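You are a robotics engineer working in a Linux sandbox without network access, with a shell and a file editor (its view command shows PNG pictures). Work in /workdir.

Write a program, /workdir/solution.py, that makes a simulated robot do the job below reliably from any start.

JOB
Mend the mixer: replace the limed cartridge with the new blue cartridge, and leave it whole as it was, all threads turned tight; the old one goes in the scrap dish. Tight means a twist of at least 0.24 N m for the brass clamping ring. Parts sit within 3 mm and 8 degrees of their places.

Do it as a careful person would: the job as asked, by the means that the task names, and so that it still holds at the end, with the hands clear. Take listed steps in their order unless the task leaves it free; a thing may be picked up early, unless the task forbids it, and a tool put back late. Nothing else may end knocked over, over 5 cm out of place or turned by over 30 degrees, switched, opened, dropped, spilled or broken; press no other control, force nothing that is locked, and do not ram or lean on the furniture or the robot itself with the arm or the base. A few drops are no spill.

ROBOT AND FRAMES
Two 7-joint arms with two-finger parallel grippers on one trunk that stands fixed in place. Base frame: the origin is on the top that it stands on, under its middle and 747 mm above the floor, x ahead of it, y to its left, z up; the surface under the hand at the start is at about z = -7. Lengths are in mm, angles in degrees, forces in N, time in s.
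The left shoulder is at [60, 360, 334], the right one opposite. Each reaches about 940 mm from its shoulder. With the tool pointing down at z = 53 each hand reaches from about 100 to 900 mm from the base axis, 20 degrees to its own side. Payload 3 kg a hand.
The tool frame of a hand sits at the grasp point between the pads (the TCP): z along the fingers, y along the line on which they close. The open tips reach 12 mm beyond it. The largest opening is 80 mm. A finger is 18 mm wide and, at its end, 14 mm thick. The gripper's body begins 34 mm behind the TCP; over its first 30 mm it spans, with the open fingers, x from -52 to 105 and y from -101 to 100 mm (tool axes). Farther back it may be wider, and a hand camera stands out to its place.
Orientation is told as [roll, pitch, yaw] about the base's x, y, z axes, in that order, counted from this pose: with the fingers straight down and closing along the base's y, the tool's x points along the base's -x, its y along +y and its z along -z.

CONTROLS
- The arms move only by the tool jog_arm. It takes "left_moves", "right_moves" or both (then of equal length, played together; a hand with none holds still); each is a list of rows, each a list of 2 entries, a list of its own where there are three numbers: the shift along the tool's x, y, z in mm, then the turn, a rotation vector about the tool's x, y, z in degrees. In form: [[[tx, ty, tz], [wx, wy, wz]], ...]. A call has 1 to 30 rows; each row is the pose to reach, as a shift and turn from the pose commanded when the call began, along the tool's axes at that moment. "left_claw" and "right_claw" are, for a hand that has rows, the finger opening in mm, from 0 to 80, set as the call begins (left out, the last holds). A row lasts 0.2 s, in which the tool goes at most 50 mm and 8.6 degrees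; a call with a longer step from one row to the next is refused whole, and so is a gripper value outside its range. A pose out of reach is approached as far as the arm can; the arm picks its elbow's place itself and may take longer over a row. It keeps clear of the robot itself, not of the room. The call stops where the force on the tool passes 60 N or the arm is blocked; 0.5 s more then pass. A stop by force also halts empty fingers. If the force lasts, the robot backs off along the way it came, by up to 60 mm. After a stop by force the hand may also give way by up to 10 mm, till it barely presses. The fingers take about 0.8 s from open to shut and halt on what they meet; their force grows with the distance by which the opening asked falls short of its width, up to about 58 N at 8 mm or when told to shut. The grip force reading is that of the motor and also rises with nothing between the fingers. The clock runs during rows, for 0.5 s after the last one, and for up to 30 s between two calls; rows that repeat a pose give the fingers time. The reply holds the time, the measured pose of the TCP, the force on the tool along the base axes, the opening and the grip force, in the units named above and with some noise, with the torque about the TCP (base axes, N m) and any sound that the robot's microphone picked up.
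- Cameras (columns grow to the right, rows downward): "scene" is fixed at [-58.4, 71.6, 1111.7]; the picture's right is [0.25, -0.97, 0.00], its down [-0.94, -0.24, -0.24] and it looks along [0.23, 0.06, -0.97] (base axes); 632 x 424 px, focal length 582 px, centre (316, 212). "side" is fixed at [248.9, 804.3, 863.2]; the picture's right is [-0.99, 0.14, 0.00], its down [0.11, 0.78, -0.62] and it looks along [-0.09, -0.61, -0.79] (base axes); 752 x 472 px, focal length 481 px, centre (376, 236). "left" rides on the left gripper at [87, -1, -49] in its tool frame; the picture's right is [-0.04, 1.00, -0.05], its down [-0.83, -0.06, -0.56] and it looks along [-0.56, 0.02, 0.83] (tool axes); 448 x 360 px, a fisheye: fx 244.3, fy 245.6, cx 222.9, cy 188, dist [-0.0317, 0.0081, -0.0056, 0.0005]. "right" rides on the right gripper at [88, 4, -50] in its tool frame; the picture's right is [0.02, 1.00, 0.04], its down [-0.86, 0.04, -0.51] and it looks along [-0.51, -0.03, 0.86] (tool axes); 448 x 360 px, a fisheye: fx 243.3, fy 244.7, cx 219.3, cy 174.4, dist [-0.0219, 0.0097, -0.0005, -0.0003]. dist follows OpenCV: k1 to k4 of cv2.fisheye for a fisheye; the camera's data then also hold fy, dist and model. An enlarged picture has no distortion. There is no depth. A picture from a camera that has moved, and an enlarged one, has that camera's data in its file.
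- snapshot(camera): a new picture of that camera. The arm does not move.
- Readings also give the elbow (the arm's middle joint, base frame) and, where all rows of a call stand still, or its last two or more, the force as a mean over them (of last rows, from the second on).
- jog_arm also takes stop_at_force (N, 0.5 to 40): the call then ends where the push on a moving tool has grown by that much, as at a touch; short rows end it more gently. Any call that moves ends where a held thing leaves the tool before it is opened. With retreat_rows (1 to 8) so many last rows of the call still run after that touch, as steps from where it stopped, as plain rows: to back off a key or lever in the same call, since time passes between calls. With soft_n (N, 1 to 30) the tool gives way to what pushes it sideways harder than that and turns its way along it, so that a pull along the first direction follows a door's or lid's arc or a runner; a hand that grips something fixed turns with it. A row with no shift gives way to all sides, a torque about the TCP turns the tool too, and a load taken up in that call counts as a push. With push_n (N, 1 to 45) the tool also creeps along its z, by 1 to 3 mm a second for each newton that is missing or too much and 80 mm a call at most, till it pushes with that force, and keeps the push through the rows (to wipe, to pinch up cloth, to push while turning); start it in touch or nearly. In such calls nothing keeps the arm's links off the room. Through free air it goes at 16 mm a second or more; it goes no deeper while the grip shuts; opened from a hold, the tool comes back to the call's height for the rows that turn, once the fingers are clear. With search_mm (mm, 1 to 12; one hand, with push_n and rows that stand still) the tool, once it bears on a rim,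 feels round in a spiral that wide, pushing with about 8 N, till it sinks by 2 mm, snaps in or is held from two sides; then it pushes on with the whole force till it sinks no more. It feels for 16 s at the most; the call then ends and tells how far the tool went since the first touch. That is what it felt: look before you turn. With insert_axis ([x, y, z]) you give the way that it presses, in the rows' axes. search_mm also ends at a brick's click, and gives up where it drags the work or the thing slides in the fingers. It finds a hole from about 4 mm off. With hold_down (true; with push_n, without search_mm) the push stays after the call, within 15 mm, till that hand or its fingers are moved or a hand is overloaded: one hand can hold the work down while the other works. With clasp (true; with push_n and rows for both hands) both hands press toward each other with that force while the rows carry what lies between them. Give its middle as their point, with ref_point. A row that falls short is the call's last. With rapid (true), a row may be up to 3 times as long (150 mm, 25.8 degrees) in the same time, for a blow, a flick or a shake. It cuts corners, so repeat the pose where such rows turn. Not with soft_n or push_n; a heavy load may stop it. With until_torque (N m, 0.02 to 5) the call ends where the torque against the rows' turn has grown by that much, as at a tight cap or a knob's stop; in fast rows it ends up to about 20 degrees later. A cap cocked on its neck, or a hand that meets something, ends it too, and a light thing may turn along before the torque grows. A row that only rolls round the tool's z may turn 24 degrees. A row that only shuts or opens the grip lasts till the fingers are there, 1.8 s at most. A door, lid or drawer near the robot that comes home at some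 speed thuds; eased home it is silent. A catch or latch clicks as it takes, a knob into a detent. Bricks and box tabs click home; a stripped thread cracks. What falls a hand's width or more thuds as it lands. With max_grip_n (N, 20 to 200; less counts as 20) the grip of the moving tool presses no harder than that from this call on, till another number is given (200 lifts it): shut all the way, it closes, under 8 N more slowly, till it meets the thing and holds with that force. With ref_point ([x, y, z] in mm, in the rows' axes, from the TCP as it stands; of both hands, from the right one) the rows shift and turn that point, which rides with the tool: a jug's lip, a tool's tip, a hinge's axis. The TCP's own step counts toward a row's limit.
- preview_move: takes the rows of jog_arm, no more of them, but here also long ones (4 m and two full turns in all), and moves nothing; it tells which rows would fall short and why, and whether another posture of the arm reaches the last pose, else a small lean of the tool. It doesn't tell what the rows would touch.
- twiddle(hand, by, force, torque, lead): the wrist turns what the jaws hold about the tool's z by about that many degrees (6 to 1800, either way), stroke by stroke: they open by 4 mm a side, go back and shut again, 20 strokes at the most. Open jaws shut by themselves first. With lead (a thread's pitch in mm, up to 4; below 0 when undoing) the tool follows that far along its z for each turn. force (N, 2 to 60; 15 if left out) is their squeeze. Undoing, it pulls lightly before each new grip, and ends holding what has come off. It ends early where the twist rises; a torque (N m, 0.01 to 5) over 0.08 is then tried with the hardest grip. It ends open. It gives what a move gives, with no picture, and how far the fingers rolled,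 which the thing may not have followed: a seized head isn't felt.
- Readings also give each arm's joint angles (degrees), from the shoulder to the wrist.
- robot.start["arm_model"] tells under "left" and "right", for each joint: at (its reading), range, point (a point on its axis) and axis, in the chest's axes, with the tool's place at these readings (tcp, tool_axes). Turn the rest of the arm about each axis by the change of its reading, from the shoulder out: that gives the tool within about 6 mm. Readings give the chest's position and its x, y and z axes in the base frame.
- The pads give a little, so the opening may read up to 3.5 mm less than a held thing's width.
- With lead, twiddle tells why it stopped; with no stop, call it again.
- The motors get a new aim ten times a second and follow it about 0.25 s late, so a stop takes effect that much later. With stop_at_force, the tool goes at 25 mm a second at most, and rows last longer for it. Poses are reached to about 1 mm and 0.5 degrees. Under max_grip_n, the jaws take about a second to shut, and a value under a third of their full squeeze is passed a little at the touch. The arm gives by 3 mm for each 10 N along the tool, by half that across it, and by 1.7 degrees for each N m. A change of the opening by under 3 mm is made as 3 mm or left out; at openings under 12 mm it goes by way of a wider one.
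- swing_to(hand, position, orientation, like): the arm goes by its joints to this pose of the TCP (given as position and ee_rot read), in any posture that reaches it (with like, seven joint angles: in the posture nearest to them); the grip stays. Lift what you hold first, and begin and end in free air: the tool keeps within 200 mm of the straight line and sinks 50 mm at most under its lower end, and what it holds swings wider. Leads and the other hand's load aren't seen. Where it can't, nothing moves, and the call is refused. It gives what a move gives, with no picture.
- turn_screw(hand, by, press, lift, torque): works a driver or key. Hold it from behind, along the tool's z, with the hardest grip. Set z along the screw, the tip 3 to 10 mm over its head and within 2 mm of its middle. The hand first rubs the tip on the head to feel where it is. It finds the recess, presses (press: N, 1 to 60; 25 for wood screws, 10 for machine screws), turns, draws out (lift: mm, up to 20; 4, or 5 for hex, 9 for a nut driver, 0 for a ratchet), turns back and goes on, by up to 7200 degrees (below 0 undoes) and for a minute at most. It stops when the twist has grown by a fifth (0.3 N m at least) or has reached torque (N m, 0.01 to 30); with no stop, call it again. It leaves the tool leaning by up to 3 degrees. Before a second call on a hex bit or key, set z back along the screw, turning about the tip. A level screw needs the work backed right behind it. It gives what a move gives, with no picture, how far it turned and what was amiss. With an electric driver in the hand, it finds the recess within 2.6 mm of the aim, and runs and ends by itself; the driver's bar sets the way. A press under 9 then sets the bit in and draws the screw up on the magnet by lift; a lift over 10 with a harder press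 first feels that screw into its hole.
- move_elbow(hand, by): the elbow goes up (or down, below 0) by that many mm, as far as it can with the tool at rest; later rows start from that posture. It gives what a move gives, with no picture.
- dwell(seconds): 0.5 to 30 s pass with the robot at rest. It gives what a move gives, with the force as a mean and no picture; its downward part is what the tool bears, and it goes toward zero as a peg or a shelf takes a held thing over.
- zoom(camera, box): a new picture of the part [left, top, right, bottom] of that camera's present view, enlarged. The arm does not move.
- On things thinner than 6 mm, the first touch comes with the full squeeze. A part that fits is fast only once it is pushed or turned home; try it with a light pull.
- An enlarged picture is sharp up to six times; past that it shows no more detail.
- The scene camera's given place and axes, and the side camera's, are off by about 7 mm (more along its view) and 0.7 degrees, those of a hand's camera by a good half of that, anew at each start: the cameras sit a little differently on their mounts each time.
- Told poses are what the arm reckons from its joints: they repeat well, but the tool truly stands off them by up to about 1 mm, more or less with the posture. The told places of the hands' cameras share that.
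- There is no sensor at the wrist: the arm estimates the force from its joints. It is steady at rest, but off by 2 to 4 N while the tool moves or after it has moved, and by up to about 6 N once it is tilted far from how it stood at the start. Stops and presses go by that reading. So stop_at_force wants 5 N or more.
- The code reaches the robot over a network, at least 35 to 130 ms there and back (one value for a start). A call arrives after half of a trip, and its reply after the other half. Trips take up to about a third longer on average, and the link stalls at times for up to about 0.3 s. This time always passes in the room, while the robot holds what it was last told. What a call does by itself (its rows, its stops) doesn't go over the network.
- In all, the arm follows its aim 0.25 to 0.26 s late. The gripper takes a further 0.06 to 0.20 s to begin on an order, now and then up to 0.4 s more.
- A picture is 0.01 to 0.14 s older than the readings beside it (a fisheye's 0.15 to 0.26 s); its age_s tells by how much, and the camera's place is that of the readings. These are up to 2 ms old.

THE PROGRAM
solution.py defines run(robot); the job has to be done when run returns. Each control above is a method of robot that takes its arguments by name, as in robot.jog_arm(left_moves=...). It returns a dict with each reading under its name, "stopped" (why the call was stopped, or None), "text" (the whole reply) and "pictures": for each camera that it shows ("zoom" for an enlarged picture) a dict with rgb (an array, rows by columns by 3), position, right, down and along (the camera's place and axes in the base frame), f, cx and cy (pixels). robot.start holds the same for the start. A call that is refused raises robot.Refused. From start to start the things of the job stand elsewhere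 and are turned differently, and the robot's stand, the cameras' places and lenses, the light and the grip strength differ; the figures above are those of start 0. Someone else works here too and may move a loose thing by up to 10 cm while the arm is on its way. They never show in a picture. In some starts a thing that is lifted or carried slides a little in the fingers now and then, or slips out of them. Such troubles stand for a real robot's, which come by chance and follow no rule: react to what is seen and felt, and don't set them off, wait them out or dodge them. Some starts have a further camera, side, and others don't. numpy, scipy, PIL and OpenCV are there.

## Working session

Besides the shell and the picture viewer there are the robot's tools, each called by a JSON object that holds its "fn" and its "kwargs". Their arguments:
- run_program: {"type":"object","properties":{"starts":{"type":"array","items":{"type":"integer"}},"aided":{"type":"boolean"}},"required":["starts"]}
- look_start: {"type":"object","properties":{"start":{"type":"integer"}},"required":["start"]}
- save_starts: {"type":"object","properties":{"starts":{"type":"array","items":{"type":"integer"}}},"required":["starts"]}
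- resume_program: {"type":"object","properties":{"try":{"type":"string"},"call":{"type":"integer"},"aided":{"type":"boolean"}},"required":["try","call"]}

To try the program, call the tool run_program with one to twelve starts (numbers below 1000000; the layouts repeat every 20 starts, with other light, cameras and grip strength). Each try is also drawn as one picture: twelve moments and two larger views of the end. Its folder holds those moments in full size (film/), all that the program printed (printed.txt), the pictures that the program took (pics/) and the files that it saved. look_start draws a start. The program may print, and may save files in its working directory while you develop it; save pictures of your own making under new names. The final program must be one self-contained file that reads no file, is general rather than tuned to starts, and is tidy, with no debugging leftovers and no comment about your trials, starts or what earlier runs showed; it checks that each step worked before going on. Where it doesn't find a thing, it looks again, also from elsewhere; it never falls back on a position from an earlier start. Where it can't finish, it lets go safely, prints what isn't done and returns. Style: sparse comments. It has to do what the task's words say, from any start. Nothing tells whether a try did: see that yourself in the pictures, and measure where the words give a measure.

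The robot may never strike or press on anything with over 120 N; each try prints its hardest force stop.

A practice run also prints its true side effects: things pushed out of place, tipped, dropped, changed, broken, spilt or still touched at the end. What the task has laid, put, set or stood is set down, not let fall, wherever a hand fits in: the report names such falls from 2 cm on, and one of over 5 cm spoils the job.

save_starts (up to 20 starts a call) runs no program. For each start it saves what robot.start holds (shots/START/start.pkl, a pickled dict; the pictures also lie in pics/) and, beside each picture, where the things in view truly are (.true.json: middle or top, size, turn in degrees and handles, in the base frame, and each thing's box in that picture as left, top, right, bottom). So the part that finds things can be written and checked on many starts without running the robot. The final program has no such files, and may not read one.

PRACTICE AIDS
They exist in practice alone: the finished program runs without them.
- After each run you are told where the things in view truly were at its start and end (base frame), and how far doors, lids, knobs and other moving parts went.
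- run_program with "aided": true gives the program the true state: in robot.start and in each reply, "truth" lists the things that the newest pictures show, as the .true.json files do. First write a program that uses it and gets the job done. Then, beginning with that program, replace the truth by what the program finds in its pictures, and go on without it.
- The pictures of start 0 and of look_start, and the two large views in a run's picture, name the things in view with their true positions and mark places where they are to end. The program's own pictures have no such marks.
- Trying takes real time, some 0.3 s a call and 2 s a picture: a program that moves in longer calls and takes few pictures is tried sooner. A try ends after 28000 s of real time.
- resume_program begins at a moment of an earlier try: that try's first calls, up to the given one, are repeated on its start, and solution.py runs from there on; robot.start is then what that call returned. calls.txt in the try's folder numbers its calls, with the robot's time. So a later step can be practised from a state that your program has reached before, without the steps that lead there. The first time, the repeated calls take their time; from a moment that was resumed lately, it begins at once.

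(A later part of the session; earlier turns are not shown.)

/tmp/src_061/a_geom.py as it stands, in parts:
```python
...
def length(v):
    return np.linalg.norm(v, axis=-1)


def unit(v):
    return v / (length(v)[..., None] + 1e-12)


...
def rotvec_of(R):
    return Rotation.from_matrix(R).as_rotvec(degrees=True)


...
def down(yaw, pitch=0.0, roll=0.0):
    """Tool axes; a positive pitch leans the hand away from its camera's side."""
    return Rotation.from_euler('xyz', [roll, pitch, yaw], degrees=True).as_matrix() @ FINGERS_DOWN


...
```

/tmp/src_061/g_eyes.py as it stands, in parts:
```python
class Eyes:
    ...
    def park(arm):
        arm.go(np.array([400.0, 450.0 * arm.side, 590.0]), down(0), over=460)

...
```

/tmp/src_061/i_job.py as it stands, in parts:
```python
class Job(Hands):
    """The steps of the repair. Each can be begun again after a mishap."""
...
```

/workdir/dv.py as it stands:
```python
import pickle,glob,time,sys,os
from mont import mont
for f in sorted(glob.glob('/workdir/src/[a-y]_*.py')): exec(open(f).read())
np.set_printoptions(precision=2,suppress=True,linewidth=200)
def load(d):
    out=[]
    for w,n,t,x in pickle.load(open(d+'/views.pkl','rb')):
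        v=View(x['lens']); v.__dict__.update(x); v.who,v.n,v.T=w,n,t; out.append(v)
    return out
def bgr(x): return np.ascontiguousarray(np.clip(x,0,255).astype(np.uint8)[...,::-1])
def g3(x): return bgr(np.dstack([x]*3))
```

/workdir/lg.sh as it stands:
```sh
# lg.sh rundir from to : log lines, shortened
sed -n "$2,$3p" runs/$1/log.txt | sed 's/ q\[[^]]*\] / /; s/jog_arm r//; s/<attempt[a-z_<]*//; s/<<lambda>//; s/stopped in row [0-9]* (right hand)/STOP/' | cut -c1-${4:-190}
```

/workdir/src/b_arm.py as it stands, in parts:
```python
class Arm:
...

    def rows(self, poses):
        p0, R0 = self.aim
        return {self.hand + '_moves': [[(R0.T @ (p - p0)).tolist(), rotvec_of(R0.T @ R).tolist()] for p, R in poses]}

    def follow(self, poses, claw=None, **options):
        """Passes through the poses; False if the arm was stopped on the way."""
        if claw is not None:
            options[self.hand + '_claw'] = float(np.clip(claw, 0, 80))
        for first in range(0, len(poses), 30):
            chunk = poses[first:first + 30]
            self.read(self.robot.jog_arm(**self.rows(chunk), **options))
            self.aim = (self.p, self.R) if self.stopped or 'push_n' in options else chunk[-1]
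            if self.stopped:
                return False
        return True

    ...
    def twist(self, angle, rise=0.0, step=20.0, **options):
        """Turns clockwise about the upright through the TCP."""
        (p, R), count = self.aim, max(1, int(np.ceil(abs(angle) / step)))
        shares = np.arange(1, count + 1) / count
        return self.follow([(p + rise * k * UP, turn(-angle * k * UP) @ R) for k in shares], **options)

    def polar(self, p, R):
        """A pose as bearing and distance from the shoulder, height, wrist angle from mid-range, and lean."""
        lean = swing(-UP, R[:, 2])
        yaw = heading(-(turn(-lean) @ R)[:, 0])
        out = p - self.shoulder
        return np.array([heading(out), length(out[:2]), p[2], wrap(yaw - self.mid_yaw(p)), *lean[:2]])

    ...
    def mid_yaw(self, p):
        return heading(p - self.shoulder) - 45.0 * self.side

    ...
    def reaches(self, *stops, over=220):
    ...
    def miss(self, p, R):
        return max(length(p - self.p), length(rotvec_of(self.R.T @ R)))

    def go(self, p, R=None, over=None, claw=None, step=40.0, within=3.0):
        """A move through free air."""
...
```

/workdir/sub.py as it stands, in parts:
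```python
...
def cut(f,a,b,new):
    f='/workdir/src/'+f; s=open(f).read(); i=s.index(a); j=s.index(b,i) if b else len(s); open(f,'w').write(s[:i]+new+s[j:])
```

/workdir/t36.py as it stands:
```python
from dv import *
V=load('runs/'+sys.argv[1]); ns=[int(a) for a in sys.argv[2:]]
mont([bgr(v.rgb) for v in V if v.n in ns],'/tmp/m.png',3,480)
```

```bash
cd /workdir; for s in 87 96 97 92; do echo == $s; grep -E '^####' runs/061_start$s/log.txt | grep -vE 'tq|cap|dish|loose|undone' | cut -c6-130 | tr -s ' ' | sed -n '/blue/,$p' | tr '\n' '|' | cut -c1-3600; echo; done
```

```text
== 87
locate blue cartridge [142.8 138.4 -9.5] [0. 0. 1.] [-1.2 3.4 0.2] 0.54|lug 152.8 0.18|plan blue cartridge 83 slants [40, 40] tilt 0 [485. 145. 60.] [ 0. 0. 70.]| still blue cartridge [-0.2 0.9 -0.1] 0.63| hold 12 [-2.3 -0.4 1.1] [-0. 1.6 0.8] 0.64 0.7| hold 12 [-2.1 0. 0.8] [-0. 1.3 0.5] 0.64 0.7| set 0.0|locate blue cartridge [485.5 144.2 -9.7] [0. 0. 1.] [-0.1 -0.3 0. ] 0.57|lug 124.0 0.08|plan blue cartridge 3 slants [0, 0] tilt 0 [223. 204. 127.] [ 0. 0. 58.]| still blue cartridge [ 0.3 -0.2 -0.2] 0.67| hold 12 [-1.4 -0.3 0.9] [ 0. 0.6 -0. ] 0.7 0.3| hold 12 [-1.4 -0.2 0.4] [ 0. 0.6 -0. ] 0.68 0.3| on blue cartridge 6.8 [ 0.1 -0. 6.8]| on2 6.6 [0.3 1.1 6.6]| hold 12 [-1.5 -0.2 0.5] [-0.1 0.5 0.1] 0.68 0.3| hold 12 [-1.7 0. 0.2] [-0.1 0.6 0. ] 0.68 0.4| on blue cartridge 6.5 [0.2 0.5 6.5]| on2 6.4 [0.2 0.9 6.4]| hold 12 [-1.5 -0.1 0.2] [-0.1 0.9 0.1] 0.69 0.4| hold 12 [-1.6 0. -0. ] [ 0. 0.9 -0. ] 0.69 0.5| on blue cartridge 6.5 [0. 0.6 6.5]| on2 5.9 [-2.9 3.4 5.9]| hold 12 [0.4 0.2 0.2] [-0.6 2.7 1.2] 0.6 0.9|! put in the blue cartridge: the blue cartridge does not go on| hold 12 [0.4 0.1 0.3] [-0.5 3. 0.9] 0.64 0.9| hold 12 [ 0.2 0.1 -0.2] [-0.4 3.1 0.8] 0.71 0.8| set 0.0|locate blue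 cartridge [486.9 142.4 -9.6] [0. 0. 1.] [ 1.7 -2.4 0.1] 0.55|lug -79.5 0.81|plan blue cartridge 2 slants [0, 0] tilt 0 [223. 204. 127.] [ 0. 0. 58.]| still blue cartridge [ 0.4 0.3 -0.2] 0.65| hold 12 [-1.4 -0.2 0.7] [-0. 0.8 0. ] 0.7 0.2| hold 12 [-1.7 -0.2 0.5] [-0. 0.8 0. ] 0.67 0.3| on blue cartridge -0.3 [-0. 0.5 -0.3]| touch [ 0.6 -0.3 1. ] [0.3 0.4 0. ]| press [ 0.6 -0.3 1. ] [0.3 0.4 0. ]|locate ring [405.5 30.2 -9.8] [0. 0. 1.] [-0. -0. 0.1] 0.5|plan ring 0 slants [0, 0] tilt 0 [223. 204. 111.] [ 0. 0. 16.]| still ring [ 0. 0.4 -0.2] 0.63| hold 20 [-0.4 -0.1 -0.1] [-0. 0.5 0. ] 0.66 0.2| hold 20 [-0.8 -0.5 0.2] [-0.1 0.3 0. ] 0.65 0.4| on ring 4.6 [-0.4 -0.1 4.6]| tight 6|locate shroud [375.9 137.6 -9.8] [0. 0. 1.] [ 0.6 -2.6 -0.7] 0.44|plan shroud 0 slants [0, 0] tilt 0 [223. 204. 110.] [ 0. 0. 16.]| still shroud [ 0.5 -0.1 0.2] 0.59| hold 24 [ 0.1 -0.4 -0.4] [-0. 0. 0.] 0.65 0.4| hold 24 [ 0.5 -0.1 -1. ] [-0. -0.2 -0. ] 0.58 0.6| on shroud -0.6 snap [ 0.1 0.4 -0.6]|locate lever [295.4 55.1 -10.1] [0. 0. 1.] [-0.6 -0.8 -0.7] 0.43|plan lever 4 slants [0, 0] tilt 0 [223. 204. 138.] [ 0. 0. 15.]| still lever [-0.9 0.5 -0.2] 0.63| hold 19 [-0.9 0.4 -0.1] [ 0.1 -0.3 1.2] 0.63 0.5| hold 19 [-0.7 -0.1 -0.6] [-0.1 -0.3 -0.9] 0.62 0.6| on lever 0.5 [ 0.1 -0.1 0.6]| touch [ 0.5 -0.3 1.7] [0.5 0.4 1.6]| press snap [ 0.5 -3.3 37.3] [0.2 0.1 0.2]|locate limed cartridge [170.1 -72. -6. ] [0. 0. 1.] [-0.2 -0.3 0. ] 0.44|DONE|

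== 96
locate blue cartridge [ 216.3 -184.3 -2.4] [0. 0. 1.] [-2.7 -1.3 0.6] 0.45|lug -142.4 0.75|plan blue cartridge 10 slants [25, 25] tilt 0 [ 495. -140. 60.] [ 0. 0. 63.]| still blue cartridge [ 0.5 -0.1 -0.2] 0.63| hold 13 [-0.9 -0.4 0.6] [-0. -0.1 -0.5] 0.62 0.3| hold 13 [-1.1 -0.1 0.6] [-0. 0.1 -0.2] 0.65 0.2| set 0.9|locate blue cartridge [ 495.6 -139.6 -2.3] [0. 0. 1.] [ 0.5 -0.3 -0.2] 0.54|lug -151.3 0.86|plan blue cartridge 1 slants [0, 0] tilt 0 [294. 3. 141.] [ 0. 0. 61.]| still blue cartridge [-0. 0. -0.2] 0.64| hold 13 [-0.8 -0.1 0.5] [ 0.1 -0.5 -0. ] 0.64 0.3| hold 13 [-1. -0.6 0.7] [ 0.2 0.3 -0.1] 0.65 0.5| on blue cartridge 30.9 [ 0.3 0.5 30.9]| on2 28.8 [ 0.2 0.5 28.7]| hold 13 [-0.7 -0.4 1.4] [ 0.1 0.3 -0.1] 0.63 0.6| hold 13 [-0.7 -0.3 0.9] [ 0.2 0.3 -0.1] 0.64 0.3| on blue cartridge 29.9 [-0. 0.4 29.9]| on2 27.4 [ 0. 0.8 27.4]| hold 13 [-0.8 -0.5 1.4] [ 0.2 0.7 -0.1] 0.64 0.6| hold 13 [-0.9 -0.3 0.9] [ 0.1 0.7 -0.1] 0.65 0.4| on blue cartridge 30.2 [ 0.4 0.5 30.2]| on2 0.3 [0.5 0.5 0.3]| touch [-2.2 -1.5 0.7] [-0.5 -0.1 0.2]| press [-2.2 -1.5 0.7] [-0.5 -0.1 0.2]|locate ring [454.6 -35.1 -2.5] [0. 0. 1.] [-0.6 -0.1 -0. ] 0.63|plan ring 1 slants [0, 0] tilt 0 [294. 3. 125.] [ 0. 0. 17.]| still ring [ 0.3 0.2 -0.4] 0.6| hold 21 [-0.1 -0.1 0.9] [-0.1 0.6 0. ] 0.68 0.6| hold 21 [-0.2 -0.3 0.9] [-0. 0.5 0. ] 0.6 0.6| on ring 5.3 [-0. -0.1 5.3]| tight 5|locate shroud [ 385.1 -134.5 -2.5] [0. 0. 1.] [-0.1 0.2 0.3] 0.52|plan shroud 0 slants [0, 0] tilt 0 [294. 3. 125.] [ 0. 0. 19.]| still shroud [0.5 0.1 0. ] 0.08|! put on the shroud: the shroud has moved|locate shroud [ 415.2 -103.7 -3. ] [0. 0. 1.] [30.1 30.7 -0.5] 0.15|locate shroud [445.2 -87. -2.1] [0. 0. 1.] [60.1 47.5 0.4] 0.47|plan shroud 0 slants [0, 0] tilt 0 [294. 3. 125.] [ 0. 0. 19.]| still shroud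 [-0. 0.1 -0.1] 0.63| hold 25 [-0. -0.2 0.4] [ 0. -0.3 0. ] 0.72 0.3| hold 25 [ 0.2 -0.2 0.6] [ 0. -0.4 0. ] 0.68 0.4| on shroud 1.6 [0.1 0.3 1.6]| touch [-1.3 -0.4 0.7] [0.5 0. 0.9]| press snap [-4.5 -6.8 38.1] [ 0.3 -0.5 -0.4]|locate lever [325.3 164.8 -3.3] [0. 0. 1.] [ 0.2 0.1 -0.7] 0.49|plan lever 0 slants [0, 0] tilt 0 [294. 3. 154.] [ 0. 0. 16.]| still lever [ 0.5 -0.2 -0. ] 0.6| hold 20 [ 0.1 -0.4 -0.2] [ 0. -1.5 0.6] 0.59 0.3| hold 20 [-0.1 -0.2 -0. ] [ 0.1 -0.1 -0.4] 0.52 0.2| on lever 0.8 [0. 0.3 0.8]| touch [ 0.8 -0.3 0.8] [0.1 0. 1.5]| press snap [-3.6 1.2 21.1] [ 0.3 -0.5 0.2]|locate limed cartridge [112.8 -99.6 0.9] [0. 0. 1.] [-0. 0.1 -0. ] 0.45|DONE|

== 97
locate blue cartridge [392.2 -9.5 -0.7] [0. 0. 1.] [ 2.2 2.5 -0.3] 0.51|lug -30.6 0.94|plan blue cartridge 1 slants [0, 0] tilt 0 [250. 28. 133.] [ 0. 0. 57.]| still blue cartridge [-0.2 0.6 -0.2] 0.66| hold 12 [-1.6 0. 0. ] [ 0.1 0.4 -0. ] 0.69 0.5| hold 12 [-1.1 0.1 0.1] [ 0.1 0. -0. ] 0.67 0.4| on blue cartridge -0.7 [-0.3 0.4 -0.7]| touch [ 0. -0.5 1.6] [-0. 0.6 -0.3]| press [ 0. -0.5 1.6] [-0. 0.6 -0.3]|locate ring [ 474.6 -120.6 -0.5] [0. 0. 1.] [-1.5 -0.5 -0.2] 0.54|plan ring 0 slants [0, 0] tilt 0 [250. 28. 118.] [ 0. 0. 16.]| still ring [-0.1 0.1 -0.2] 0.65|! screw the clamping ring tight: the fingers have missed the ring|locate ring [504.9 -91.3 -0.6] [0. 0. 1.] [30.3 29.3 -0.1] 0.1|locate ring [546.1 -85.2 -0.4] [0. 0. 1.] [71.5 35.4 0.1] 0.54|plan ring 0 slants [0, 0] tilt 0 [250. 28. 118.] [ 0. 0. 16.]| still ring [-0.1 0. -0.3] 0.63| hold 20 [-0.4 -0. 0. ] [-0. 0.2 0. ] 0.63 0.1| hold 20 [-0.4 0.5 0.5] [-0. -0.2 0. ] 0.65 0.4| on ring 4.8 [-0.1 0.2 4.8]| tight 6|locate shroud [ 365.8 -145.2 -0.2] [0. 0. 1.] [ 0.3 -0.4 -0.3] 0.47|plan shroud 1 slants [0, 0] tilt 0 [250. 28. 116.] [ 0. 0.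 16.]| still shroud [-0.1 0.1 0.1] 0.58| hold 23 [ 0.5 0.2 -0.6] [ 0. -0.4 0. ] 0.63 0.3| hold 23 [ 1. 0.3 -0.7] [ 0.1 -0.5 0. ] 0.56 0.3| on shroud 0.9 [-0. 0.6 0.9]| touch [0.1 0.1 2.2] [0.2 0.1 0.9]| press snap [-1.4 -2. 14.6] [ 0.3 -0.3 -0.3]|locate lever [249.4 194.8 -0.7] [0. 0. 1.] [ 0.3 -0.3 -0.8] 0.47|plan lever 0 slants [0, 0] tilt 0 [250. 28. 143.] [ 0. 0. 15.]| still lever [0.5 0.4 0.1] 0.59| hold 18 [-0.4 -0. -0.8] [0.1 0.4 0.2] 0.55 0.6| hold 18 [ 0.2 0.4 -0.2] [ 0.1 -0.8 0.8] 0.56 0.3| on lever 0.2 [0.1 0.3 0.2]| touch [ 0.7 -0.5 1.2] [0.3 0.3 1.6]| press snap [-0.1 0.4 11.6] [-0. -0.5 0.3]|locate limed cartridge [ 225.4 -149. 2.9] [0. 0. 1.] [-0.2 0.4 -0.2] 0.47|DONE|

== 92
locate blue cartridge [313.4 -83.9 -9.1] [0. 0. 1.] [-1.6 0.1 0.6] 0.54|lug -163.5 0.76|plan blue cartridge 3 slants [0, 0] tilt 0 [284. 53. 123.] [ 0. 0. 57.]| still blue cartridge [ 0.2 0.3 -0.3] 0.64| hold 12 [-0.6 0.4 0.8] [ 0.1 0.1 -0. ] 0.7 0.3| hold 12 [-0.8 0.1 0.8] [0.1 0. 0. ] 0.67 0.2| on blue cartridge 0.3 [0.1 0.3 0.3]| touch [0.2 0.4 0.9] [ 0.1 -0.5 0.1]| press [0.2 0.4 0.9] [ 0.1 -0.5 0.1]|locate ring [ 414.5 -176. -9.1] [0. 0. 1.] [ 0.1 -0.4 0.8] 0.56|plan ring 0 slants [0, 0] tilt 0 [284. 53. 108.] [ 0. 0. 16.]| still ring [ 1.1 -0.7 -0. ] 0.08|! screw the clamping ring tight: the ring has moved|locate ring [ 433.1 -160.6 -9.6] [0. 0. 1.] [18.7 15.4 -0.5] 0.08|locate ring [ 498.9 -220.3 -9. ] [0. 0. 1.] [ 84.4 -44.2 0.1] 0.56|plan ring 0 slants [0, 0] tilt 0 [284. 53. 108.] [ 0. 0. 16.]| still ring [ 0.4 0.2 -0.3] 0.62| hold 20 [ 0. -0.2 1.1] [0. 0.2 0. ] 0.62 0.8| hold 20 [-0.5 -0.1 0.8] [-0. -0.2 -0. ] 0.66 0.3| on ring 4.9 [0.2 0.3 4.9]| tight 5|locate shroud [449.3 -64.9 -8.5] [0. 0. 1.] [0.2 0.1 0.7] 0.5|plan shroud 0 slants [0, 0] tilt 0 [284. 53. 107.] [ 0. 0.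 16.]| still shroud [-0.5 -0.4 -0.3] 0.62| hold 23 [0.7 0. 0.6] [-0. -0.5 -0. ] 0.66 0.6| hold 23 [ 0.7 -0.2 0.5] [ 0.1 -0.7 0. ] 0.64 0.6| on shroud 2.1 [0.4 0.3 2.1]| touch [ 2.1 -0.1 0.3] [-0.2 0.1 1. ]| press snap [-3.1 -1.4 17.6] [-0.5 -0.3 -0.1]|locate lever [314.5 216. -8.8] [0. 0. 1.] [-0. -0. 0.6] 0.47|plan lever 0 slants [0, 0] tilt 0 [284. 53. 134.] [ 0. 0. 15.]| still lever [-0.3 -0. -0.3] 0.57| hold 18 [ 0.1 -0. 0.6] [ 0. -0.9 0.4] 0.59 0.5| hold 18 [0.6 0.2 0.6] [-0.1 -1.8 -0.4] 0.55 0.7| on lever 1.8 [0.1 0.8 1.8]| touch [0.8 1.4 1.6] [0.3 0.1 1.7]| press snap [-0.7 -3.8 16.9] [ 0.4 -0.3 0.5]|locate limed cartridge [ 132. -166.5 -5.7] [0. 0. 1.] [-0. -0.3 -0.2] 0.5|DONE|
```

```bash
cd /workdir; n=$(grep -n 'on blue' runs/061_start96/log.txt | head -1 | cut -d: -f1); sh lg.sh 061_start96 $((n-5)) $((n+60)) 250 | grep -E 'lower|feel_in|T blue| on' | sed 's/the force on the tool changed by as much as was asked; the commanded.*//' | cut -c1-230; grep -h 'on blue' runs/0[4-6]*/log.txt | awk '{print int($5)}' | sort -n | uniq -c | tr '\n' ' '
```

```text
264 lower<put_on<press_home  t391.3 {'stop_at_force': 18} p[294.2, 3.1, 172.0] [-0.3, -0.2, 52.4] F[-1.3, -1.0, -0.7] Tz-0.17 w9.1/60.3 STOP: 
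        T blue cartridge [292.0, 3.0, 149.0] y-82.0 t0 z[110.0, 187.0]
265 lower<put_on<press_home  t393.1 {'stop_at_force': 18} p[294.1, 3.2, 171.9] [-0.3, -0.3, 52.4] F[-1.5, -1.1, 0.0] Tz-0.13 w9.1/60.4 STOP: 
####   on blue cartridge 30.9  [ 0.3  0.5 30.9]
266 feel_in<put_on<press_home  t399.3 {'push_n': 11, 'search_mm': 4} p[293.0, 0.7, 170.8] [0.4, -2.4, 52.7] F[0.4, -1.1, 0.2] Tz-0.12 w9.1/60.1 STOP: it sank and bears again, or is held from two sides; the commanded pos 
        T blue cartridge [291.0, 2.0, 148.0] y-82.0 t2 z[109.0, 187.0]
267 lower<put_on<press_home  t400.6 {'stop_at_force': 18} p[293.2, 0.8, 169.8] [0.4, -2.3, 52.6] F[1.4, 0.6, -4.8] Tz-0.07 w9.1/59.8 STOP: 
        T blue cartridge [291.0, 2.0, 147.0] y-82.0 t2 z[108.0, 186.0]
268 lower<put_on<press_home  t402.3 {'stop_at_force': 18} p[293.3, 1.0, 169.7] [0.4, -2.3, 52.7] F[0.3, 0.0, -1.0] Tz-0.08 w9.1/60.2 STOP: 
        T blue cartridge [292.0, 2.0, 146.0] y-82.0 t2 z[107.0, 185.0]
####   on2 28.8  [ 0.2  0.5 28.7]
        T blue cartridge [292.0, 2.0, 170.0] y-82.0 t2 z[131.0, 209.0]
        T blue cartridge [291.0, 2.0, 169.0] y-82.0 t2 z[130.0, 208.0]
        T blue cartridge [292.0, 3.0, 169.0] y-82.0 t0 z[131.0, 208.0]
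273 lower<put_on<press_home  t408.3 {'stop_at_force': 18} p[293.8, 2.9, 171.0] [-0.2, -0.3, 52.7] F[-0.3, 0.1, -3.8] Tz-0.25 w9.1/59.5 STOP: 
        T blue cartridge [292.0, 3.0, 148.0] y-82.0 t0 z[109.0, 186.0]
274 lower<put_on<press_home  t410.2 {'stop_at_force': 18} p[293.9, 3.0, 170.9] [-0.2, -0.3, 52.7] F[-1.5, -1.2, -0.1] Tz-0.2 w9.1/60.0 STOP: 
####   on blue cartridge 29.9  [-0.   0.4 29.9]
275 feel_in<put_on<press_home  t416.6 {'push_n': 22, 'search_mm': 4} p[292.7, 0.8, 169.8] [0.1, -2.7, 52.5] F[0.7, -4.4, 1.2] Tz-0.22 w9.1/60.3 STOP: it sank and bears again, or is held from two sides; the commanded pos 
        T blue cartridge [291.0, 2.0, 147.0] y-82.0 t2 z[107.0, 186.0]
276 lower<put_on<press_home  t417.8 {'stop_at_force': 18} p[292.5, 1.1, 168.4] [0.1, -2.7, 52.5] F[3.4, 0.0, -5.4] Tz-0.26 w9.1/60.0 STOP: 
        T blue cartridge [291.0, 2.0, 145.0] y-82.0 t2 z[106.0, 184.0]
277 lower<put_on<press_home  t419.6 {'stop_at_force': 18} p[292.7, 1.3, 168.3] [0.1, -2.6, 52.5] F[-0.1, -1.3, 0.3] Tz-0.25 w9.1/60.2 STOP: 
####   on2 27.4  [ 0.   0.8 27.4]
        T blue cartridge [291.0, 2.0, 169.0] y-82.0 t2 z[130.0, 208.0]
        T blue cartridge [291.0, 2.0, 169.0] y-82.0 t1 z[131.0, 208.0]
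        T blue cartridge [292.0, 3.0, 169.0] y-82.0 t1 z[131.0, 208.0]
283 lower<put_on<press_home  t426.9 {'stop_at_force': 18} p[294.3, 3.2, 171.3] [-0.2, -0.2, 52.5] F[0.3, -0.7, -0.7] Tz-0.03 w9.1/59.3 STOP: 
        T blue cartridge [292.0, 3.0, 148.0] y-82.0 t1 z[110.0, 187.0]
284 lower<put_on<press_home  t428.6 {'stop_at_force': 18} p[294.4, 3.2, 171.2] [-0.2, -0.2, 52.5] F[0.3, -1.5, 1.5] Tz-0.08 w9.1/59.6 STOP: 
####   on blue cartridge 30.2  [ 0.4  0.5 30.2]
285 feel_in<put_on<press_home  t438.6 {'push_n': 33, 'search_mm': 4} p[292.9, 2.7, 141.4] [-1.2, -1.4, 51.8] F[-0.5, -0.3, -0.5] Tz-0.12 w9.1/59.9 STOP: it sank and bears again, or is held from two sides; the commanded pos 
        T blue cartridge [291.0, 3.0, 118.0] y-83.0 t1 z[80.0, 157.0]
286 lower<put_on<press_home  t440.4 {'stop_at_force': 15} p[293.0, 2.9, 141.3] [-1.2, -1.3, 51.8] F[-0.3, 0.2, 0.2] Tz-0.14 w9.1/59.5 STOP: 
287 lower<put_on<press_home  t442.2 {'stop_at_force': 15} p[293.0, 2.9, 141.3] [-1.1, -1.3, 51.8] F[-0.3, 0.4, 0.0] Tz-0.17 w9.1/59.4 STOP: 
        T blue cartridge [291.0, 3.0, 118.0] y-83.0 t1 z[79.0, 157.0]
####   on2 0.3  [0.5 0.5 0.3]
292 press_home  t448.6 {'stop_at_force': 6} p[293.6, 2.7, 169.1] [0.2, -0.1, 51.8] F[-1.9, -0.7, 0.4] Tz0.11 w0.0/44.0 STOP: 
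293 press_home  t449.8 {'stop_at_force': 6} p[293.6, 2.7, 169.1] [0.2, -0.1, 51.8] F[-2.2, -1.5, 0.7] Tz0.09 w0.0/43.7 STOP: 
     37 0       1 5       5 6       1 7       1 17       1 29       2 30 
```

```bash
cd /workdir; n=$(grep -n '#### lug' runs/061_start87/log.txt | sed -n 2p | cut -d: -f1); sh lg.sh 061_start87 $((n-18)) $((n)) 220;  python3 t36.py 061_start87 $(head -$n runs/061_start87/log.txt | grep -E 'look_round.*zoom' | tail -8 | cut -d' ' -f1); head -$n runs/061_start87/log.txt | grep 'T blue' | tail -1
```

```text
220 look_round<locate<fetch<put_on preview_move right every row is in reach
221 travel<look_round<locate<fetch  t304.6 {'right_claw': 80.0} p[519.5, 128.6, 184.1] [0.4, 0.0, 150.0] F[-0.4, 0.4, 1.0] Tz-0.01 w79.7/0.1  
222 look_round<locate<fetch<put_on zoom
223 look_round<locate<fetch<put_on preview_move right right hand would fall short: row 13 (row 13: joint 7 at its end (1 is at the shoulder); short by 1.0 mm and 30.0 degrees; another posture of the arm r
224 look_round<locate<fetch<put_on preview_move right every row is in reach
225 travel<look_round<locate<fetch  t310.3 {'right_claw': 80.0} p[448.6, 141.2, 184.0] [-0.1, -0.1, 0.0] F[0.3, 0.4, 0.8] Tz0.13 w79.7/0.0  
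226 look_round<locate<fetch<put_on zoom
227 look_round<locate<fetch<put_on preview_move right right hand would fall short: row 13, 14, 15 (row 13: joint 7 at its end (1 is at the shoulder); short by 1.0 mm and 67.0 degrees; another posture of t
228 look_round<locate<fetch<put_on preview_move right right hand would fall short: row 13, 14, 15 (row 13: joint 7 at its end (1 is at the shoulder); short by 3.0 mm and 60.0 degrees; another posture of t
229 look_round<locate<fetch<put_on preview_move right right hand would fall short: row 9, 10, 11 (row 9: the arm would meet the robot's body; short by 1.0 mm and 68.0 degrees; another posture of the arm r
230 look_round<locate<fetch<put_on preview_move right right hand would fall short: row 10, 11, 12 (row 10: joint 7 at its end (1 is at the shoulder); short by 1.0 mm and 55.0 degrees; another posture of t
231 look_round<locate<fetch<put_on preview_move right right hand would fall short: row 9, 10, 11, 12 (row 9: joint 7 at its end (1 is at the shoulder); short by 2.0 mm and 69.0 degrees; another posture of
232 look_round<locate<fetch<put_on preview_move right right hand would fall short: row 13 (row 13: joint 7 at its end (1 is at the shoulder); short by 1.0 mm and 74.0 degrees; another posture of the arm r
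233 look_round<locate<fetch<put_on preview_move right right hand would fall short: row 13 (row 13: joint 7 at its end (1 is at the shoulder); short by 1.0 mm and 68.0 degrees; another posture of the arm r
234 look_round<locate<fetch<put_on preview_move right every row is in reach
235 travel<look_round<locate<fetch  t314.8 {'right_claw': 80.0} p[488.8, 107.0, 184.4] [0.2, 0.2, 90.1] F[0.7, 0.1, -0.2] Tz-0.02 w79.7/0.2  
236 look_round<locate<fetch<put_on zoom
#### locate blue cartridge [485.5 144.2  -9.7] [0. 0. 1.] [-0.1 -0.3  0. ] 0.57
#### lug 124.0 0.08
        T blue cartridge [485.0, 146.0, 26.0] y177.0 t0 z[-10.0, 62.0]
```

View /tmp/m.png

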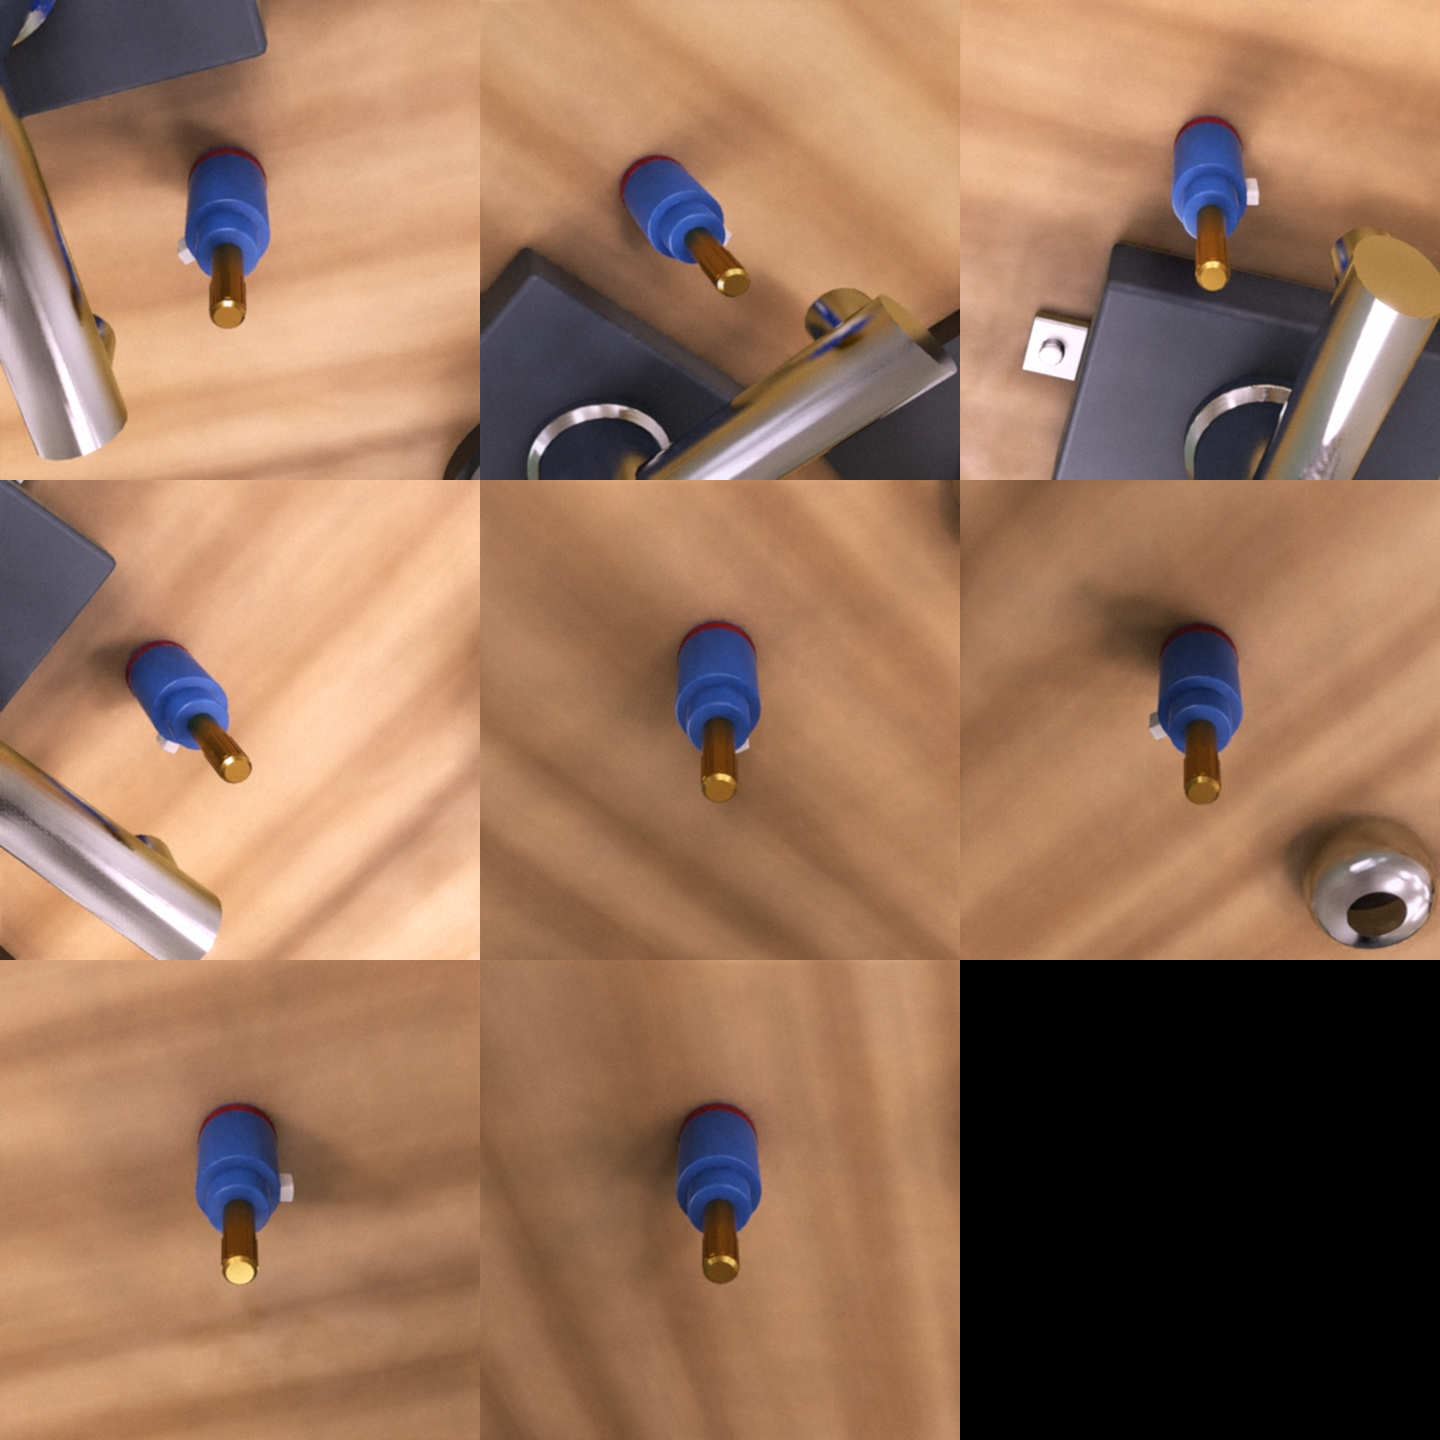

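```bash
cd /workdir; grep -h -B3 -A3 'loose limed' runs/061_start96/log.txt | cut -c1-170; cat > /tmp/p.py <<'E'
import sys; sys.path.insert(0,'/workdir')
from sub import *
cut('b_arm.py',"    def rows(self, poses):","    def follow(",'''    def rows(self, poses):
        (p0, R0), rows, last = self.aim, [], np.zeros(3)
        for p, R in poses:
            short = rotvec_of(R0.T @ R)
            long = short - 360 * unit(short)
            last = long if length(long - last) < length(short - last) else short
            rows.append([(R0.T @ (p - p0)).tolist(), last.tolist()])
        return {self.hand + '_moves': rows}

''')
E
python3 /tmp/p.py
cat > e.py <<'E'

def dev_run(robot):
    j=Job(robot); a=j.right; j.park(j.left)
    p=np.array([450.,100,400])
    for w,pitch in ((-130,0),(130,0),(-120,20),(100,-20),(-140,0)):
        R=down(a.mid_yaw(p)+w,pitch)
        print(w,a.reaches((p,R)),end=' '); a.go(p,R); print(a.miss(p,R))
    a.go(p,down(a.mid_yaw(p)+100)); a.twist(200,0,23); print(a.polar(a.p,a.R)); a.twist(-180); print(a.polar(a.p,a.R))
E
sh b.sh e.py
```

```text
158 work_loose<pick_up<lift_for<scrap_old jog_arm r t224.3  p[293.1, 1.9, 143.7] [0.1, 25.1, 22.2] F[5.0, 0.5, -18.4] Tz-0.43 w9.1/59.8 q[17, 12, 36, 135, 7, 57, 26]  
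159 work_loose<pick_up<lift_for<scrap_old jog_arm r t226.3  p[293.2, 1.9, 144.5] [0.1, 25.1, 22.2] F[3.6, 0.9, -19.3] Tz-0.58 w9.1/60.0 q[17, 12, 36, 135, 7, 57, 26]  
160 work_loose<pick_up<lift_for<scrap_old jog_arm r t228.3  p[292.9, 1.7, 146.3] [0.1, 25.0, 22.2] F[4.3, 1.5, -22.1] Tz-0.6 w9.1/60.0 q[17, 12, 36, 135, 7, 57, 26]  
####   loose limed cartridge 9 3.2 
161 lift_clear<pick_up<lift_for<scrap_old jog_arm r t230.3  p[294.3, 2.8, 201.3] [-0.1, 25.1, 22.2] F[1.1, -1.1, 1.4] Tz-0.5 w9.1/59.8 q[16, 4, 36, 133, 11, 66, 24]  
162 check_hold<lift_clear<pick_up<lift_for zoom
        T limed cartridge [293.0, 3.0, 177.0] y-82.0 t1 z[138.0, 215.0]
```

{"fn": "run_program", "kwargs": {"starts": [87], "aided": true}}

```text
start 87: the program ran to its end; ended at 49 s after 19 calls; force stops 0; side effects: none; picture: runs/062_start87/film.png
truly, at the start (base frame, mm): blue cartridge middle [142.0, 140.0, 26.0], turned -151.0 degrees; chrome shroud middle [222.0, 204.0, 104.0], turned -76.0 degrees; mixer lever middle [191.0, 196.0, 136.0], turned -76.0 degrees; scrap dish top [171.0, -70.0, -6.0], turned -42.0 degrees; basin mixer leaflet middle [440.0, 552.0, 123.0], turned -91.0 degrees
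truly, at the end (base frame, mm): blue cartridge middle [142.0, 140.0, 26.0], turned -151.0 degrees; chrome shroud middle [222.0, 204.0, 104.0], turned -76.0 degrees; mixer lever middle [191.0, 196.0, 136.0], turned -76.0 degrees; scrap dish top [171.0, -70.0, -6.0], turned -42.0 degrees
-130 True 0.22722696760063513
130 True 0.5000000000000113
-120 True 0.46904157598235874
100 True 0.565685424949226
-140 True 0.29999999999998295
[  49.7  603.   399.7 -100.3   -0.1   -0.1]
[ 49.7 602.5 400.7  80.7  -0.   -0.2]
calls 19 time 49.1
```

```bash
cd /workdir; for p in lever shroud limed; do echo "== $p"; grep -h "loose $p" runs/0[3-6]*/log.txt | sed 's/.*loose //; s/limed cartridge/l/' | awk '{print $2,$3}' | sort | uniq -c | tr '\n' ';'; echo; done; grep -l 'does not come off' runs/0[3-6]*/log.txt; grep -H -B1 'loose limed' runs/0[4-6]*/log.txt | grep -v '####' | sed -E 's/(runs\/[0-9a-z_]*).* (F\[[^]]*\]).* (w[0-9./]*).*/\1 \2 \3/' | awk '{gsub(/\]/,"",$4); if ($4<-6) print}'
```

```text
== lever
     44 4 0;      5 6 0;     14 6 1.2;      1 6 2.2;      9 7 2.2;      4 7 3.2;      1 9 3.2;      1 9 4.2;
== shroud
     49 4 0;      9 6 0;     12 6 1.2;      1 6 2.2;      2 7 2.2;      5 7 3.2;
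== limed
      1 11 5;      1 13 5;     10 4 0;     33 6 0;     10 6 1.2;      1 6 2.2;      7 7 2.2;      5 7 3.2;      1 8 5;      6 9 3.2;      1 9 4.2;
runs/037_start38/log.txt
runs/040_start41 F[0.6, -1.4, -2.7 w8.3/35.9
--
runs/041_start31 F[3.3, 1.9, -2.4 w9.0/56.1
--
--
--
--
runs/041_start46 F[-0.3, -0.5, -1.5 w8.2/45.5
--
runs/041_start47 F[2.2, 0.2, -18.2 w8.7/47.9
--
--
runs/041_start49 F[8.1, 4.6, -29.3 w8.8/56.5
--
runs/041_start50 F[1.9, -0.3, -5.2 w8.4/39.9
--
runs/041_start52 F[0.9, 0.6, -3.5 w8.4/50.9
--
runs/041_start53 F[0.5, -2.0, -11.6 w9.4/36.3
--
--
--
--
runs/053_start47 F[-4.3, -1.0, -16.2 w8.7/48.1
--
runs/053_start54 F[-0.1, 0.0, -2.1 w8.7/42.0
--
runs/053_start55 F[2.4, -0.7, -1.5 w8.8/50.0
--
runs/053_start56 F[3.6, 5.3, -16.3 w9.2/41.8
--
runs/053_start57 F[2.3, 4.0, -16.0 w8.6/53.1
--
--
--
runs/053_start60 F[0.0, 2.0, -2.7 w8.6/56.0
--
runs/053_start61 F[1.0, 1.6, -4.0 w8.3/62.3
--
--
--
runs/054_start64 F[0.1, -2.5, -18.4 w9.1/39.5
--
runs/054_start65 F[-0.5, 1.8, -5.7 w9.0/47.8
--
runs/054_start66 F[0.9, -0.4, -4.0 w8.3/40.8
--
runs/054_start67 F[0.9, 0.4, -5.0 w8.6/68.1
--
--
runs/054_start69 F[3.9, 0.8, -12.9 w8.8/47.8
--
--
--
--
--
--
--
--
--
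--
--
--
--
--
--
--
--
--
--
--
--
--
--
runs/061_start86 F[0.1, 0.9, -2.0 w8.2/37.6
--
runs/061_start87 F[0.7, 0.2, -4.7 w8.7/51.2
--
runs/061_start88 F[-2.0, -0.6, -20.0 w9.4/63.1
--
--
runs/061_start90 F[1.6, -0.4, -3.5 w8.3/49.6
--
runs/061_start91 F[0.9, 0.9, -13.9 w8.8/32.7
--
--
runs/061_start93 F[2.7, 1.2, -4.9 w9.4/57.0
--
--
runs/061_start95 F[3.9, 5.1, -15.9 w8.7/64.4
--
runs/061_start96 F[4.3, 1.5, -22.1 w9.1/60.0
--
```

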